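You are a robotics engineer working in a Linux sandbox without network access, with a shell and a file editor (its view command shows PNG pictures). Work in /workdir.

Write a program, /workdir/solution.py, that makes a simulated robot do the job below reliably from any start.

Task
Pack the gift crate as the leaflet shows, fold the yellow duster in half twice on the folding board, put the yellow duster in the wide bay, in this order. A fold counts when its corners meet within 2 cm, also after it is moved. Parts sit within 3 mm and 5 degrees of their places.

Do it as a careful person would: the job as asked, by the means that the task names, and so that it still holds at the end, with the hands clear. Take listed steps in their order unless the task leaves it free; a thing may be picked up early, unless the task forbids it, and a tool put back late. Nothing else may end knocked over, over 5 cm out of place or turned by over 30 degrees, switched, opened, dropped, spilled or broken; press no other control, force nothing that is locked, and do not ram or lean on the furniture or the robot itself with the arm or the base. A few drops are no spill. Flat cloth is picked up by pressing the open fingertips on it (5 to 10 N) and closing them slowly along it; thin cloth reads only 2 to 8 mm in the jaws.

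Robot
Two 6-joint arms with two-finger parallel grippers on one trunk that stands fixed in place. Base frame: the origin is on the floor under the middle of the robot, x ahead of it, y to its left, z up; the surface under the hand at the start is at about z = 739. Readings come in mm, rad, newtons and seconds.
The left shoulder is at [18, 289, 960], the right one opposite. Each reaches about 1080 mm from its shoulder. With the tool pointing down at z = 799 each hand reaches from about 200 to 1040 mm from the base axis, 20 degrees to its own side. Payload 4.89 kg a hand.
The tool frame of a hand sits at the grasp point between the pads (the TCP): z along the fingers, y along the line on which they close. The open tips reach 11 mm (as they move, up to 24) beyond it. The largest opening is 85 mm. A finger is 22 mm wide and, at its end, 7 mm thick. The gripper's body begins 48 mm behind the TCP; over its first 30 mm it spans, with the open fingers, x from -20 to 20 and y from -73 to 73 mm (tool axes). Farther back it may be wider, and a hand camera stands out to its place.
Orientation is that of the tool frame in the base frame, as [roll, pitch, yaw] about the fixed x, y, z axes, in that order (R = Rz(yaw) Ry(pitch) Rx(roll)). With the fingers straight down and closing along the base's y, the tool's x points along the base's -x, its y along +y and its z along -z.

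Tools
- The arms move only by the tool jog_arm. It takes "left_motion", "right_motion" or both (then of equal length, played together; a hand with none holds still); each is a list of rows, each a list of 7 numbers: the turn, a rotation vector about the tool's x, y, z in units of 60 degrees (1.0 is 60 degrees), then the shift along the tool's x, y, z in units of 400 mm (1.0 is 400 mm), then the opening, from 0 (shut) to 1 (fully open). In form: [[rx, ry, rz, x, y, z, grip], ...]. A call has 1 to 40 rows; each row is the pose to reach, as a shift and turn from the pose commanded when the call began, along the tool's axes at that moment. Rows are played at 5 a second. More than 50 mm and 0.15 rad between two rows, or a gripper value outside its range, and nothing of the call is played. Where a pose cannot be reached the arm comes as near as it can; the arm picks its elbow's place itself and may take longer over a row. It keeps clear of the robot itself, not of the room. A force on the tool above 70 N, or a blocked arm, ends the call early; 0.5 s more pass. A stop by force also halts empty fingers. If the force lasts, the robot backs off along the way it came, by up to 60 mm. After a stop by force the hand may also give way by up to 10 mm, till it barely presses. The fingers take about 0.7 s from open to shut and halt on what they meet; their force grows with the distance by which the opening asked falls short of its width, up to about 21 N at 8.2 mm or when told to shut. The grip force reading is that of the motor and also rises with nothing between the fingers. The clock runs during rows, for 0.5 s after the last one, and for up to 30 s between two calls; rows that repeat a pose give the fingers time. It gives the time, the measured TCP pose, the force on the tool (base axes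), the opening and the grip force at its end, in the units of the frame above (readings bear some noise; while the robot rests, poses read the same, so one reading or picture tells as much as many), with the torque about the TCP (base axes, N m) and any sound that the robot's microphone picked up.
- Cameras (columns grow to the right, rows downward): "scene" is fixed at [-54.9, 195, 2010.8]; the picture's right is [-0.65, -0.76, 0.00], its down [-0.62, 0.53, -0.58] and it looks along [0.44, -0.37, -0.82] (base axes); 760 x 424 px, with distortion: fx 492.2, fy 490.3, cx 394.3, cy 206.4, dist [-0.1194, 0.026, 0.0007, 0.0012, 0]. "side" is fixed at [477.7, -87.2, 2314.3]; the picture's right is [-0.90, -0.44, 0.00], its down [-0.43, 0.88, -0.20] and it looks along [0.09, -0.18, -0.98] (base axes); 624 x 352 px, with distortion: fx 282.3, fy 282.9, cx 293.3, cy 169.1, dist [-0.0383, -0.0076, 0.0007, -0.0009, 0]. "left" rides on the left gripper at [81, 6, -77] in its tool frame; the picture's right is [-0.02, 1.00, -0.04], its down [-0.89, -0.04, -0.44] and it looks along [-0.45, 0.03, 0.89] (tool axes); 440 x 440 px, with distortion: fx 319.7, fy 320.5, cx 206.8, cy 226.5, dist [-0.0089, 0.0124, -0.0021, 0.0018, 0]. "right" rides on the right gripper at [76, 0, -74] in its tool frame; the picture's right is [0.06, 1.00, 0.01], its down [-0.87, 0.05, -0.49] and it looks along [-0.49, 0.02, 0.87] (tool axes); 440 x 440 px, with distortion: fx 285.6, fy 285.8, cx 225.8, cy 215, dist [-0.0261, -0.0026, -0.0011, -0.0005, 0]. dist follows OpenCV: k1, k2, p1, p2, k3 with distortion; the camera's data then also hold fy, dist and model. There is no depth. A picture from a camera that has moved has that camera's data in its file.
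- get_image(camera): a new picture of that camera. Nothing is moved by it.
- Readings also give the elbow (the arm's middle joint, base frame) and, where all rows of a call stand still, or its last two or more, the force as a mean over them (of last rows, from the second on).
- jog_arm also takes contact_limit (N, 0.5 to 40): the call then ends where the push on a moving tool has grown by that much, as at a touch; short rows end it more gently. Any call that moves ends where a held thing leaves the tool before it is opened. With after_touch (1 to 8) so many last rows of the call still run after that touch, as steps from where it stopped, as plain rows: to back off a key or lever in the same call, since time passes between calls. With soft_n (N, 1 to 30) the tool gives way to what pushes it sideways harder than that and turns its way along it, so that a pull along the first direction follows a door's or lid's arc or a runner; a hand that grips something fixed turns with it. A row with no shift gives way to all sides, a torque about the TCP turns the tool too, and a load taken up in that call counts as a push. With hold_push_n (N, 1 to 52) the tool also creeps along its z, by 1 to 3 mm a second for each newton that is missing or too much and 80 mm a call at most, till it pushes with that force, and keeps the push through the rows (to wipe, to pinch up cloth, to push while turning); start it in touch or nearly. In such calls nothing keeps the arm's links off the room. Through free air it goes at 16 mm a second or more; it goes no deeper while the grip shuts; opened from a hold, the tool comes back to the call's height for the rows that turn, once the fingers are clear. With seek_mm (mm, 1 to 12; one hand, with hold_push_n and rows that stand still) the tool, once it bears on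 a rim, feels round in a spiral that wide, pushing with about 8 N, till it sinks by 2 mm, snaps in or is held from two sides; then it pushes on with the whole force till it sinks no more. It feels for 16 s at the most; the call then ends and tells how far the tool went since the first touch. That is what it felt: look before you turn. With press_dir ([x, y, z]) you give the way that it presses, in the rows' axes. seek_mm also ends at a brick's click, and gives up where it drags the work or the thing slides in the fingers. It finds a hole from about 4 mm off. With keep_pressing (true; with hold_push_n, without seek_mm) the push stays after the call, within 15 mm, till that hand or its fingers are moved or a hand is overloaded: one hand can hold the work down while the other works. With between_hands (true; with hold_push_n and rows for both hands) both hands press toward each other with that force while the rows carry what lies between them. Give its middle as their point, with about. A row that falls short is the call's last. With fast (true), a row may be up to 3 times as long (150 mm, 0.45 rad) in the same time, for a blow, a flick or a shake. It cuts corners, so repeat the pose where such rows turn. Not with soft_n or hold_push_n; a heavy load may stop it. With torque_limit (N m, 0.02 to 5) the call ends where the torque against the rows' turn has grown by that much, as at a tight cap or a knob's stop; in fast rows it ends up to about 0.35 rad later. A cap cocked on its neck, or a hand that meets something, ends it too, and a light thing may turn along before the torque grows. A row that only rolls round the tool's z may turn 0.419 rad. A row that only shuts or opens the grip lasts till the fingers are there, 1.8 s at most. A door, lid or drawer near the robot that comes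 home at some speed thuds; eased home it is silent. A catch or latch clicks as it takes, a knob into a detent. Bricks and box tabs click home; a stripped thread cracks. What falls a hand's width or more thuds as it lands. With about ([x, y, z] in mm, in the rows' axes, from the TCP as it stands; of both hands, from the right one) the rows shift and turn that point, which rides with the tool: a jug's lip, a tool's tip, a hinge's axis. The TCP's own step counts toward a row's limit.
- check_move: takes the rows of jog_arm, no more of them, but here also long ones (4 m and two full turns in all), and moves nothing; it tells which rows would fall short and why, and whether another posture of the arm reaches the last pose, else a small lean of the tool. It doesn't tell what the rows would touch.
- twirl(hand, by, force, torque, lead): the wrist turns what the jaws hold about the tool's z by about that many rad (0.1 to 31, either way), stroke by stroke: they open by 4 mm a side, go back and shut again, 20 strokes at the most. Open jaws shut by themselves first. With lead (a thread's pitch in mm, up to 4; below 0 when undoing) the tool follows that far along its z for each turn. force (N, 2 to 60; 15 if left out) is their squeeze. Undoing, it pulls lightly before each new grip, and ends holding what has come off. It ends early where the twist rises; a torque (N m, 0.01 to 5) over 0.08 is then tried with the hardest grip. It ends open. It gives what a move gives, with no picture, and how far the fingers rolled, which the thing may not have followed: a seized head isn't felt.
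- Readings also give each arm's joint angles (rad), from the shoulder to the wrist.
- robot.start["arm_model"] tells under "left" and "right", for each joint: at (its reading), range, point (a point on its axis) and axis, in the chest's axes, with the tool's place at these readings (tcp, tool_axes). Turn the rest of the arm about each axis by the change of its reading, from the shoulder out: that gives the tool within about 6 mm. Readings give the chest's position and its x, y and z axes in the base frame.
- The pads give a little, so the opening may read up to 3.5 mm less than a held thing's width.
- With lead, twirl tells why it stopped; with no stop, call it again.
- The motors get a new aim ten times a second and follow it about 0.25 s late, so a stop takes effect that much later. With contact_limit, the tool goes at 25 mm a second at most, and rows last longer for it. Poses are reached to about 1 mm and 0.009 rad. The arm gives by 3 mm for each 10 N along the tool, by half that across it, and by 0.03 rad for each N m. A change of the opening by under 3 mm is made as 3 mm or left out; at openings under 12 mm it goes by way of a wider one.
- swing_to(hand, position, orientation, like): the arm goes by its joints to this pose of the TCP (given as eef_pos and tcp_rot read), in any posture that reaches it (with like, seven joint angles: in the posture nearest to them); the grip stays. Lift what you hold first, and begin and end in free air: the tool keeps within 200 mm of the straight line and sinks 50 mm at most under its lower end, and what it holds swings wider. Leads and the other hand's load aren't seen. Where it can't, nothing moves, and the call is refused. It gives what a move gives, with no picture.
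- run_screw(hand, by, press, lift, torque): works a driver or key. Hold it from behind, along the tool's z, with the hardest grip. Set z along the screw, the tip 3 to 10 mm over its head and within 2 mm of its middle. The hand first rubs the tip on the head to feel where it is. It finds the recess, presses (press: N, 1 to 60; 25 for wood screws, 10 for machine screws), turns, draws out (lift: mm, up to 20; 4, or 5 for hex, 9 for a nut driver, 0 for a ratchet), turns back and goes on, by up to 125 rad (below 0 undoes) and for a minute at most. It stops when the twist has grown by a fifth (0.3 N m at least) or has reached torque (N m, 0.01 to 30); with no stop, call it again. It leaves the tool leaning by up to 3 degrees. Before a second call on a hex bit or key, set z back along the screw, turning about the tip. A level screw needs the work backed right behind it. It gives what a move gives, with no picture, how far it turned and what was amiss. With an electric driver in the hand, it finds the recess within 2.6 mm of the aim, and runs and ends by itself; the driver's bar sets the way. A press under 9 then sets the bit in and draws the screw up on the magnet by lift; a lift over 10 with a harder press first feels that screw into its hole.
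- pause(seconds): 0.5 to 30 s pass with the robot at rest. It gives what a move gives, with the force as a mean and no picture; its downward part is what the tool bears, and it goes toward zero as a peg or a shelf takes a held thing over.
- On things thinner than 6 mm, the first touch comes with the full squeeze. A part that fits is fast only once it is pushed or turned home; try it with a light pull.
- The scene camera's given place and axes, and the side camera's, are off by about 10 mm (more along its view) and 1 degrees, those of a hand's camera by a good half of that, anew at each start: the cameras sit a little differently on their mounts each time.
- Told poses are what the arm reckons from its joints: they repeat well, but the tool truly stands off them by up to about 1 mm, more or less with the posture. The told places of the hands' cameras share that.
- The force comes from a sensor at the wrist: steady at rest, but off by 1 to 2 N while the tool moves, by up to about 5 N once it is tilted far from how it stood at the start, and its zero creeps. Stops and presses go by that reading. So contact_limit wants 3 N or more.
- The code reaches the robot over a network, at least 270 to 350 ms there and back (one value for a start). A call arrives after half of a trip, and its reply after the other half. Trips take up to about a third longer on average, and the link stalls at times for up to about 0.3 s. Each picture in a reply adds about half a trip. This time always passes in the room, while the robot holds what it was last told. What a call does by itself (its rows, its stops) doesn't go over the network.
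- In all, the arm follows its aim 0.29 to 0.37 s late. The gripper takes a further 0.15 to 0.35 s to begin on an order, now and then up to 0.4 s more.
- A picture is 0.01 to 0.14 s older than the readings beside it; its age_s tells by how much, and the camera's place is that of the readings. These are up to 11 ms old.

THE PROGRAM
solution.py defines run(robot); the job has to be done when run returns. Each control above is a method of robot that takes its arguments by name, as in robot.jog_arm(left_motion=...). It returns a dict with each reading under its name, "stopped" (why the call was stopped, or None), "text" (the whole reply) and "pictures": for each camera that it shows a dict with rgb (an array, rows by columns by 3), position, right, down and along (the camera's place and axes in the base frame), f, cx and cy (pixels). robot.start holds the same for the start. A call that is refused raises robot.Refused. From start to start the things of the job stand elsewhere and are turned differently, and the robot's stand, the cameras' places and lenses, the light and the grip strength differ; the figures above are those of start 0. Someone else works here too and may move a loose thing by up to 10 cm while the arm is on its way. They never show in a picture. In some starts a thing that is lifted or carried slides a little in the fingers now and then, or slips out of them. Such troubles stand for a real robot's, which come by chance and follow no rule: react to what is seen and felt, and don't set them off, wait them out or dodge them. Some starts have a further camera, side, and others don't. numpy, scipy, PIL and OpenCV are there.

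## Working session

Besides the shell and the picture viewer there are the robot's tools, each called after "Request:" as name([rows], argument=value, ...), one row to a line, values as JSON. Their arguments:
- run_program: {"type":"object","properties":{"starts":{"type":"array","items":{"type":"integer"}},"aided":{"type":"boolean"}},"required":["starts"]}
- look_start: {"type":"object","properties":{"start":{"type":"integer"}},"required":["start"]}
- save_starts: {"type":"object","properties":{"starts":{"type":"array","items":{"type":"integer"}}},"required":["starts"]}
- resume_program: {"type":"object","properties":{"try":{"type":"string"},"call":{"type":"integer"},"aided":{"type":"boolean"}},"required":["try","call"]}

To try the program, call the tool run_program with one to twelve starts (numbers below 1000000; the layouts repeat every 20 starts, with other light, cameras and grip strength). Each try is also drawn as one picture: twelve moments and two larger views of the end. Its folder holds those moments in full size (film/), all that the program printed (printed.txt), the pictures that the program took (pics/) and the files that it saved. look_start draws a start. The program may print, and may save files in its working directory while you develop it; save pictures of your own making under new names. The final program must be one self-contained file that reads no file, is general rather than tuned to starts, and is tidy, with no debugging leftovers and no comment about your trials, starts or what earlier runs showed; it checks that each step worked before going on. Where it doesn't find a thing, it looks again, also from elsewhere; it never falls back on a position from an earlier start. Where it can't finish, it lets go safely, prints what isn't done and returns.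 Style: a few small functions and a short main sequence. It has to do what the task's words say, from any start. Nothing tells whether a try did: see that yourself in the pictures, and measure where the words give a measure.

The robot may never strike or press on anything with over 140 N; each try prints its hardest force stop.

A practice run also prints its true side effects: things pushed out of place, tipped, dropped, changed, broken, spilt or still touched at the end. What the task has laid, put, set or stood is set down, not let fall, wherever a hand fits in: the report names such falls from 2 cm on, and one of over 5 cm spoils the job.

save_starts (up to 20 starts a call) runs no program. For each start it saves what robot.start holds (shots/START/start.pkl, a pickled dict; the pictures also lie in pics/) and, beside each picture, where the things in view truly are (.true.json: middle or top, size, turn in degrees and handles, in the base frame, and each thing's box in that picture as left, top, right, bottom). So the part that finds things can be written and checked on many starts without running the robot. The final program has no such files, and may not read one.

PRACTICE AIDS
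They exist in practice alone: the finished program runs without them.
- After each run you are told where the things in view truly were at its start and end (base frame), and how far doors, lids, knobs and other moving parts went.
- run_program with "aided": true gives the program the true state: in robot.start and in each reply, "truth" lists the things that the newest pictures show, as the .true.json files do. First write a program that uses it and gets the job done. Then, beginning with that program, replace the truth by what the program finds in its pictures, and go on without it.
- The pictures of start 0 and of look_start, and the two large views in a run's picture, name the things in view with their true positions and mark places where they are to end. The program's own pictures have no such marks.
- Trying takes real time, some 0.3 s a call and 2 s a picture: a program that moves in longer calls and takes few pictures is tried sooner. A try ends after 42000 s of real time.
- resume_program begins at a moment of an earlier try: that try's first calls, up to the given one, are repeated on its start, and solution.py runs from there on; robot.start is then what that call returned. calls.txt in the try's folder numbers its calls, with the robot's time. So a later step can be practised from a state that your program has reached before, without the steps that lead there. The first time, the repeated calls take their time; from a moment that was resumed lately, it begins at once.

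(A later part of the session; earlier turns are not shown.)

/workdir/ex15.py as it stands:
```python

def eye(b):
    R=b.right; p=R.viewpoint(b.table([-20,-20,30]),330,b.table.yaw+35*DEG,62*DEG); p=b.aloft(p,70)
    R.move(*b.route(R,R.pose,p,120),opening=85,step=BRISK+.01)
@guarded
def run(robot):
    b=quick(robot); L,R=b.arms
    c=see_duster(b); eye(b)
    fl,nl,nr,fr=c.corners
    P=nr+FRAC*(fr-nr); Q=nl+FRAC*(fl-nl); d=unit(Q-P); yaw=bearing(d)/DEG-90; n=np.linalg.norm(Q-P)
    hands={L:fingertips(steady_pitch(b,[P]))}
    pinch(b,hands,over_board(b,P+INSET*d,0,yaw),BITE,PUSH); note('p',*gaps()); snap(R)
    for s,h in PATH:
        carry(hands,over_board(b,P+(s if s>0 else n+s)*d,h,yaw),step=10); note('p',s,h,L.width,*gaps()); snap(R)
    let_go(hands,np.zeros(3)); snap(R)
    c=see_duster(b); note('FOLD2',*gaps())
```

View /workdir/v/a.png

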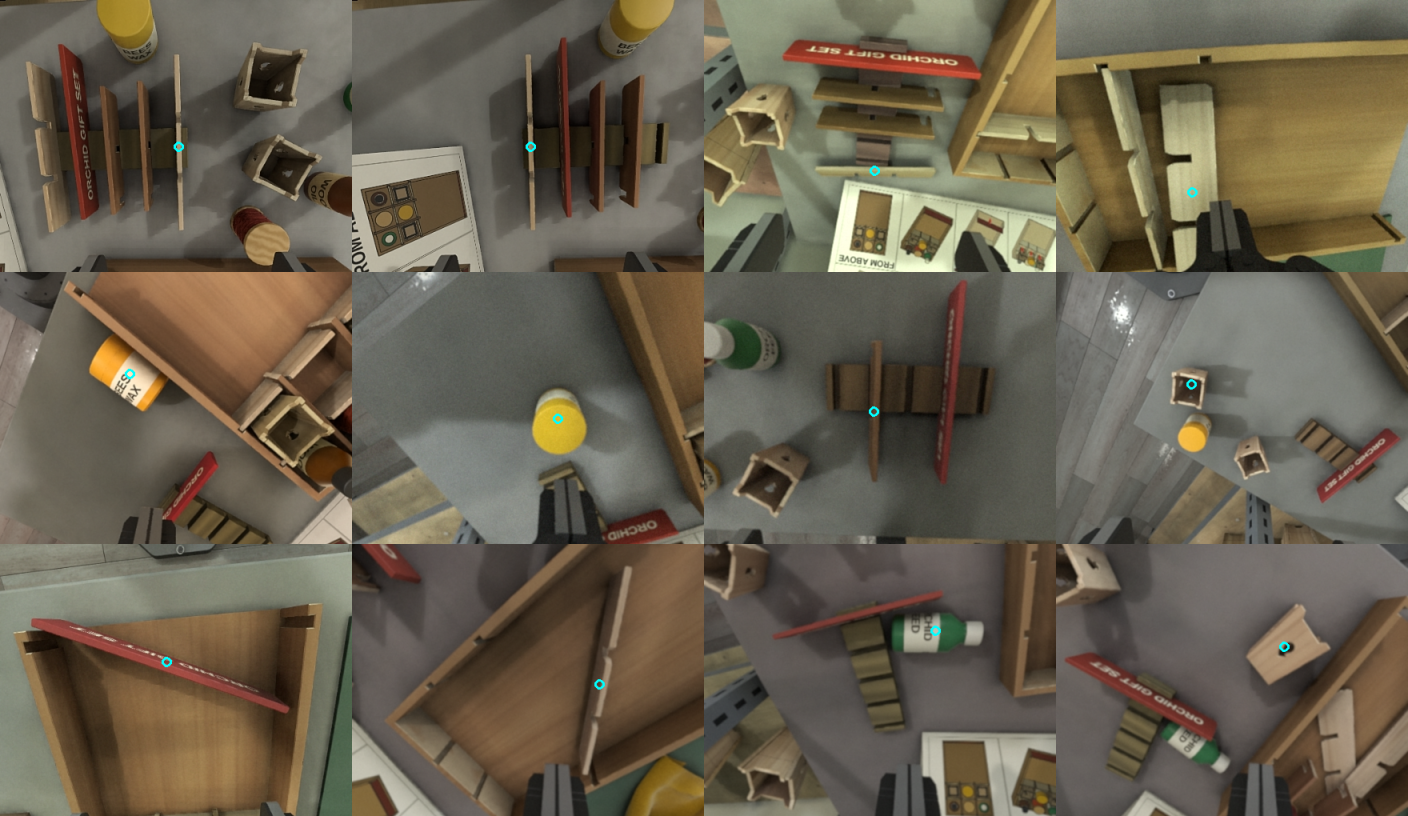

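```bash
cd /workdir && ls && wc -l src/*.py && cat mk.sh
```

```text
base.py
cal
csum.sh
debug.py
dev.py
ex1.py
ex10.py
ex11.py
ex12.py
ex13.py
ex14.py
ex15.py
ex16.py
ex17.py
ex18.py
ex19.py
ex2.py
ex20.py
ex21.py
ex22.py
ex23.py
ex24.py
ex3.py
ex4.py
ex5.py
ex6.py
ex7.py
ex8.py
ex9.py
exlib.py
last.sh
mk.sh
mont.py
old2_h_cloth.py
old3_h_cloth.py
old4_h_cloth.py
old5_h_cloth.py
old6_fold.py
old6_pinch.py
old_g.py
old_h_cloth.py
pics
psum.py
runs
shots
solution.py
src
start0
summ.py
t_bases.py
t_by.py
t_cal.py
t_cloth.py
t_e2.py
t_e3.py
t_edge.py
t_fall.py
t_find.py
t_fitb.py
t_flat.py
t_front.py
t_hand.py
t_heaps.py
t_last.py
t_lay.py
t_m.py
t_pick.py
t_plan.py
t_pot.py
t_quick.py
t_reach.py
t_sel.py
t_side.py
t_slip.py
t_snap.py
t_stock.py
t_x.py
tools.py
v
  335 src/a_core.py
   52 src/b_calib.py
  109 src/c_vision.py
  217 src/d_things.py
  118 src/e_bench.py
  353 src/f_pack.py
   69 src/g_clothsee.py
  136 src/h_cloth.py
  190 src/i_fold.py
 1579 total
# sh mk.sh ex15.py 'A=1;B=2'
(cat src/*.py debug.py $1; echo "$2") > solution.py; python3 -c "import solution"
```

```bash
cd /workdir && cat src/a_core.py src/b_calib.py
```

```text
"""Pack the gift crate by its leaflet, fold the yellow duster twice and lay it in the wide bay.

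Lengths are in mm and angles in rad, in the robot's base frame unless a name says otherwise.
"""
import itertools

import cv2
import numpy as np
from scipy import ndimage
from scipy.optimize import least_squares
from scipy.spatial.transform import Rotation

UP = np.array([0.0, 0.0, 1.0])
DEG = np.pi / 180
FULL_OPENING = 85.0
SLOW, BRISK = 45.0, 80.0  # mm a row


class Failed(Exception):
    """A step could not be done."""


# ---------------------------------------------------------------- geometry

def unit(v):
    return v / np.maximum(np.linalg.norm(v, axis=-1, keepdims=True), 1e-9)


def wrap(angle, period=2 * np.pi):
    return (angle + period / 2) % period - period / 2


def heading(angle):
    return np.array([np.cos(angle), np.sin(angle), 0.0])


def bearing(v):
    return np.arctan2(v[1], v[0])


def turn(vector):
    return cv2.Rodrigues(np.asarray(vector, float))[0]


def turn_vector(matrix):
    return Rotation.from_matrix(matrix).as_rotvec()


class Pose:
    """A frame: calling it takes points from its own axes into its parent's."""

    def __init__(self, p, R=None):
        self.p = np.array(p, float)
        self.R = np.eye(3) if R is None else R

    def __call__(self, points):
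        return np.asarray(points, float) @ self.R.T + self.p

    def __matmul__(self, other):
        return Pose(self(other.p), self.R @ other.R)

    def __add__(self, shift):
        return Pose(self.p + shift, self.R)

    def local(self, points):
        return (np.asarray(points, float) - self.p) @ self.R

    def inverse(self):
        return Pose(-self.p @ self.R, self.R.T)

    @property
    def yaw(self):
        return bearing(self.R[:, 0])


def level(p, yaw=0.0):
    """An upright frame."""
    return Pose(p, turn(UP * yaw))


def tool(p, yaw=0.0, pitch=0.0):
    """Fingers down with the camera behind them as seen along yaw; pitch tips them forward."""
    return Pose(p, turn(UP * yaw) @ turn([0, -pitch, 0]) @ np.diag([-1.0, 1.0, -1.0]))


def tip_reach(opening):
    """How far the fingertips stand beyond the TCP."""
    return np.interp(opening, [0, 17, 34, 51, 68, 85], [23.8, 23.8, 22.7, 20.4, 16.4, 10.5])


def lattice(xs, ys, zs):
    return np.array(list(itertools.product(xs, ys, zs)), float)


def sheet(xs, ys, z=0.0):
    """A level grid of points, indexed by x and then y."""
    return np.stack(np.meshgrid(xs, ys, [z], indexing="ij"), -1)[:, :, 0].astype(float)


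def finger_blocks(opening):
    """The corners of convex blocks that make up the two fingers, in tool axes."""
    inner, tip = opening / 2, tip_reach(opening)
    levels = [(11, inner, inner + 7, tip), (11, inner, inner + 10, tip - 20), (11, inner, inner + 14, tip - 37),
              (19, inner, inner + 30, tip - 45), (20, 0, max(inner + 30, 62), -80)]
    return [np.vstack([lattice([-x, 0, x], [side * y0, side * y1], [z]) for x, y0, y1, z in pair])
            for side in (1, -1) for pair in zip(levels, levels[1:])]


PALM = lattice([-32, 32], [-40, 40], [-80, -66])
CAMERA_AND_PLUG = np.vstack([lattice([60, 85, 112], [-25, 0, 25], [-105, -68]), lattice([-58], [-20, 20], [-72])])


def hand_points(opening):
    """Points all over the outside of the hand, in tool axes."""
    blocks = finger_blocks(opening)
    return np.vstack(blocks + [(block[:6] + block[6:]) / 2 for block in blocks] + [PALM, CAMERA_AND_PLUG])


def beyond(a, b):
    """The signed distance from a corner, given those from its two faces."""
    return np.hypot(np.maximum(a, 0), np.maximum(b, 0)) + np.minimum(np.maximum(a, b), 0)


class Box:
    """An obstacle between two corners, given in a frame; its upright edges may be rounded."""

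    def __init__(self, frame, low, high, radius=0.0):
        self.frame, self.low, self.high, self.radius = frame, np.array(low, float), np.array(high, float), radius

    def distance(self, points):
        q = self.frame.local(points)
        x, y, z = np.moveaxis(np.maximum(self.low - q, q - self.high), -1, 0)
        return beyond(beyond(x + self.radius, y + self.radius) - self.radius, z)

    def corners(self):
        return self.frame(lattice(*zip(self.low, self.high)))

    def hides(self, points, eye):
        q = self.frame.local(points)
        ray = self.frame.local(eye) - q + 1e-9
        a, b = (self.low + 0.3 - q) / ray, (self.high - 0.3 - q) / ray
        return np.maximum(np.minimum(a, b).max(-1), 0) < np.minimum(np.maximum(a, b).min(-1), 1)


# ---------------------------------------------------------------- cameras

class Picture:
    """A picture and its camera. The owner's mount_error corrects the camera's told place."""

    def __init__(self, data, owner=None):
        self.rgb = np.ascontiguousarray(data["rgb"], np.uint8)
        u, _, vt = np.linalg.svd(np.array([data["right"], data["down"], data["along"]], float).T)
        self.told = Pose(data["position"], u @ vt)
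        self.owner = owner
        self.focal = np.array([data["f"], data.get("fy", data["f"])], float)
        self.centre = np.array([data["cx"], data["cy"]], float)
        self.dist = np.array(data.get("dist", np.zeros(5)), float)
        self.tone = np.log(cv2.GaussianBlur(self.rgb.astype(np.float32), (0, 0), 0.6) + 12)
        self.clear = np.pad(np.ones(np.subtract(self.rgb.shape[:2], 6), np.float32), 3)
        for block in finger_blocks(owner.width + 4) + [PALM] + owner.load if owner else []:
            self.hide(owner.pose(block), margin=9)

    @property
    def pose(self):
        return self.told @ self.owner.mount_error if self.owner else self.told

    def pixels(self, points):
        q = self.pose.local(points)
        depth = np.maximum(q[..., 2], 1e-3)
        x, y = np.clip(q[..., 0] / depth, -1.4, 1.4), np.clip(q[..., 1] / depth, -1.4, 1.4)
        k1, k2, p1, p2, k3 = self.dist
        r = x * x + y * y
        gain = 1 + r * (k1 + r * (k2 + r * k3))
        bent = [x * gain + 2 * p1 * x * y + p2 * (r + 2 * x * x),
                y * gain + 2 * p2 * x * y + p1 * (r + 2 * y * y)]
        return np.stack(bent, -1) * self.focal + self.centre

    def hide(self, corners, margin=3):
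        """Leave out the part of the picture that a convex body covers."""
        hull = cv2.convexHull(self.pixels(corners).round().astype(np.int32))
        cv2.fillConvexPoly(self.clear, hull, 0)
        cv2.polylines(self.clear, [hull], True, 0, 2 * margin)

    def sights(self, pixels):
        """Lines of sight through pixels, in the camera's axes."""
        bent = (np.asarray(pixels, float).reshape(-1, 1, 2) - self.centre) / self.focal
        flat = cv2.undistortPoints(bent, np.eye(3), self.dist).reshape(-1, 2)
        return unit(np.column_stack([flat, np.ones(len(flat))]))

    def on_level(self, pixels, z):
        pose = self.pose
        rays = self.sights(pixels) @ pose.R.T
        return pose.p + rays * (z - pose.p[2]) / np.minimum(rays[:, 2:], -1e-3)

    def at(self, pixels):
        """Log colours at a grid of pixels, and which of them are in clear view."""
        pixels = pixels.astype(np.float32)
        return (cv2.remap(self.tone, pixels, None, cv2.INTER_LINEAR, borderMode=cv2.BORDER_REPLICATE),
                cv2.remap(self.clear, pixels, None, cv2.INTER_NEAREST) > 0)

    def sample(self, points):
        return self.at(self.pixels(points))


# ---------------------------------------------------------------- arms

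class Arm:
    UPPER, FORE, SIDESTEP, WRIST, HAND = 426.0, 392.0, 134.0, 100.0, 242.0

    def __init__(self, robot, name):
        self.robot, self.name = robot, name
        self.side = 1 if name == "left" else -1
        start = robot.start
        self.base = np.add(start["chest position"], start["arm_model"][name]["point"][0])
        self.rest = tool(self.base + [300, self.side * 60, 100])
        self.read(start)
        self.opening = min(self.width, FULL_OPENING)
        self.mount_error = Pose(np.zeros(3))
        self.grey = np.zeros(3)
        self.load = []  # convex blocks of what it holds, in tool axes
        self.picture = Picture(start["pictures"][name], self)
        self.mount = self.pose.inverse() @ self.picture.told

    def read(self, reply):
        key = self.name + "_"
        self.pose = Pose(reply[key + "eef_pos"], Rotation.from_euler("xyz", reply[key + "tcp_rot"]).as_matrix())
        self.width = reply[key + "width"]
        self.force = np.array(reply[key + "wrist_force"], float)
        self.torque = 1000 * np.array(reply[key + "torque"], float)
        self.reply = reply

    def look(self):
        self.picture = Picture(self.robot.get_image(camera=self.name)["pictures"][self.name], self)
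        return self.picture

    def posture(self, pose):
        """For a tool pose: the corners of the arm from the elbow on, its stretch and the hand's roll."""
        wrist = pose([0, 0, -self.HAND])
        out = wrist - self.base
        swing = bearing(out) + self.side * np.arcsin(min(1.0, self.SIDESTEP / np.hypot(*out[:2])))
        left = heading(swing + np.pi / 2)
        ahead = unit(np.cross(pose.R[:, 2], left))
        knuckle = wrist - self.WRIST * ahead
        end = knuckle + self.side * self.SIDESTEP * left
        stretch = np.linalg.norm(end - self.base)
        along = (stretch ** 2 + self.UPPER ** 2 - self.FORE ** 2) / (2 * stretch)
        line = (end - self.base) / stretch
        elbow = self.base + along * line + np.sqrt(max(self.UPPER ** 2 - along ** 2, 0)) * np.cross(line, left)
        roll = np.arctan2(-ahead @ pose.R[:, 1], -ahead @ pose.R[:, 0])
        corners = [elbow, end, end + self.side * 15 * left, knuckle, knuckle - 15 * ahead, wrist,
                   pose([0, 0, -self.HAND - 15]), pose([0, 0, -115])]
        return np.array(corners), stretch, roll

    def reaches(self, pose, slack=0):
        _, stretch, roll = self.posture(pose)
        return 160 < stretch < 800 + 8 * slack and abs(roll) < 2.92 + 0.08 * slack

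    def spheres(self, pose):
        """Centres of spheres of 45 mm radius that cover the arm from the elbow to the gripper's body."""
        corners = self.posture(pose)[0]
        return np.concatenate([np.linspace(a, b, 2 + int(np.linalg.norm(b - a) / 35))
                               for a, b in zip(corners, corners[1:])])

    def coordinates(self, pose):
        """Place, lean and yaw, with the yaw counted the way the wrist can roll."""
        axis = np.cross(-UP, pose.R[:, 2])
        lean = unit(axis) * np.arctan2(np.linalg.norm(axis), -pose.R[2, 2])
        yaw = bearing(-(turn(-lean) @ pose.R)[:, 0])
        near = bearing(pose.p - self.base) + self.posture(pose)[2]
        return np.r_[pose.p, lean[:2], near + wrap(yaw - near)]

    def steps(self, start, goal, step):
        """How many rows the way takes, at so many mm a row."""
        way = self.coordinates(goal) - self.coordinates(start)
        swing = 0.13 if step <= SLOW else 0.3
        return max(1, int(np.ceil(max(np.linalg.norm(way[:3]) / step, np.linalg.norm(way[3:]) / swing))))

    def line(self, start, goal, count):
        way = np.linspace(self.coordinates(start), self.coordinates(goal), count + 1)[1:]
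        return [Pose(c[:3], turn([c[3], c[4], 0]) @ tool(c[:3], c[5]).R) for c in way]

    def rows(self, poses, openings):
        steps = [self.pose.inverse() @ pose for pose in poses]
        return [[*map(float, turn_vector(s.R) / (60 * DEG)), *map(float, s.p / 400), float(w / FULL_OPENING)]
                for s, w in zip(steps, openings)]

    def can_follow(self, poses):
        """Whether the arm keeps clear of the rest of the robot on this way."""
        rows = self.rows(poses, [self.opening] * len(poses))
        return "fall short" not in self.robot.check_move(**{self.name + "_motion": rows[-40:]})["text"]

    def play(self, poses, opening=None, **options):
        return play({self: poses}, opening, **options)

    def move(self, *goals, **options):
        return move({self: goals}, **options)

    def viewpoint(self, target, distance, yaw, slant):
        """The tool pose that shows the target clear of the fingers, seen at a slant from the vertical."""
        sight = self.mount.R @ unit(np.array([0, -0.18, 1]))
        pose = tool(target, yaw, slant - np.arctan2(-sight[0], sight[2]))
        return pose + -pose.R @ (self.mount.p + distance * sight)


def play(paths, opening=None, **options):
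    """Run one arm or both through their poses. Returns why they stopped early, or None."""
    total, done = len(next(iter(paths.values()))), 0
    openings = {arm: np.broadcast_to(arm.opening if opening is None else opening, total) for arm in paths}
    while done < total:
        end = done + 1
        while end < min(total, done + 40) and all(np.trace(arm.pose.R.T @ paths[arm][end].R) > -0.6 for arm in paths):
            end += 1
        rows = {arm.name + "_motion": arm.rows(paths[arm][done:end], openings[arm][done:end]) for arm in paths}
        reply = next(iter(paths)).robot.jog_arm(**rows, **options)
        for arm, poses in paths.items():
            arm.read(reply)
            arm.opening = openings[arm][end - 1]
        if reply["stopped"]:
            return reply["stopped"]
        if any(np.linalg.norm(arm.pose.p - poses[end - 1].p) > 12 for arm, poses in paths.items()):
            return "the arm fell short"
        done = end
    return None


def move(goals, opening=None, step=SLOW, **options):
    """Move one arm or both, in step, along straight lines through their goals."""
    paths = {arm: [arm.pose] for arm in goals}
    for stage in zip(*goals.values()):
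        count = max(arm.steps(paths[arm][-1], goal, step) for arm, goal in zip(goals, stage))
        for arm, goal in zip(goals, stage):
            paths[arm] += arm.line(paths[arm][-1], goal, count)
    if step > SLOW:
        options["fast"] = True
    return play({arm: poses[1:] for arm, poses in paths.items()}, opening, **options)


# ---------------------------------------------------------------- hand-eye calibration

def features(picture):
    grey = cv2.cvtColor(picture.rgb, cv2.COLOR_RGB2GRAY)
    grey = np.uint8(255 * (grey / 255) ** 0.7)
    sift = cv2.SIFT_create(1500, 3, 0.008, 8, 1.6, True)
    points, marks = sift.detectAndCompute(grey, None)
    return picture.sights([p.pt for p in points]), np.sqrt(marks / marks.sum(1, keepdims=True))


def ray_gap(origin_a, ray_a, origin_b, ray_b):
    """How far two rays pass each other, and how far along each of them."""
    normal = np.cross(ray_a, ray_b)
    square = np.maximum((normal ** 2).sum(-1), 1e-9)
    between = origin_b - origin_a
    return ((between * normal).sum(-1) / np.sqrt(square),
            (np.cross(between, ray_b) * normal).sum(-1) / square,
            (np.cross(between, ray_a) * normal).sum(-1) / square)


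def matched_sights(a, b, found):
    (sights_a, marks_a), (sights_b, marks_b) = found[a], found[b]
    alike = marks_a @ marks_b.T
    i = np.arange(len(alike))
    j = alike.argmax(1)
    second = np.partition(alike, -2, axis=1)[:, -2]
    gap, far_a, far_b = ray_gap(a.pose.p, sights_a @ a.pose.R.T, b.pose.p, sights_b[j] @ b.pose.R.T)
    good = (alike.argmax(0)[j] == i) & (1 - alike[i, j] < 0.75 * (1 - second)) & (np.abs(gap) < 25)
    good &= (np.minimum(far_a, far_b) > 160) & (np.maximum(far_a, far_b) < 800)
    return sights_a[good], sights_b[j[good]], np.hypot(far_a, far_b)[good]


def calibrate(arms, pictures):
    """Correct the cameras' mounts so that lines of sight to the same features meet."""
    found = {picture: features(picture) for picture in pictures}
    pairs = [(a, b, *matched_sights(a, b, found)) for a, b in itertools.combinations(pictures, 2)
             if np.linalg.norm(a.told.p - b.told.p) > 60]
    pairs = [pair for pair in pairs if len(pair[2]) >= 8]

    def gaps(x):
        for arm, error in zip(arms, x.reshape(-1, 6)):
            arm.mount_error = Pose(error[:3], turn(error[3:] / 500))
        poses = {picture: picture.pose for picture in pictures}
        return np.concatenate([ray_gap(poses[a].p, sa @ poses[a].R.T, poses[b].p, sb @ poses[b].R.T)[0] * 400 / far
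                               for a, b, sa, sb, far in pairs] + [x / 10])

    x = np.zeros(6 * len(arms))
    for spread in (5, 2, 0.7):
        x = least_squares(gaps, x, loss="cauchy", f_scale=spread, max_nfev=25).x
    return np.abs(gaps(x))
```

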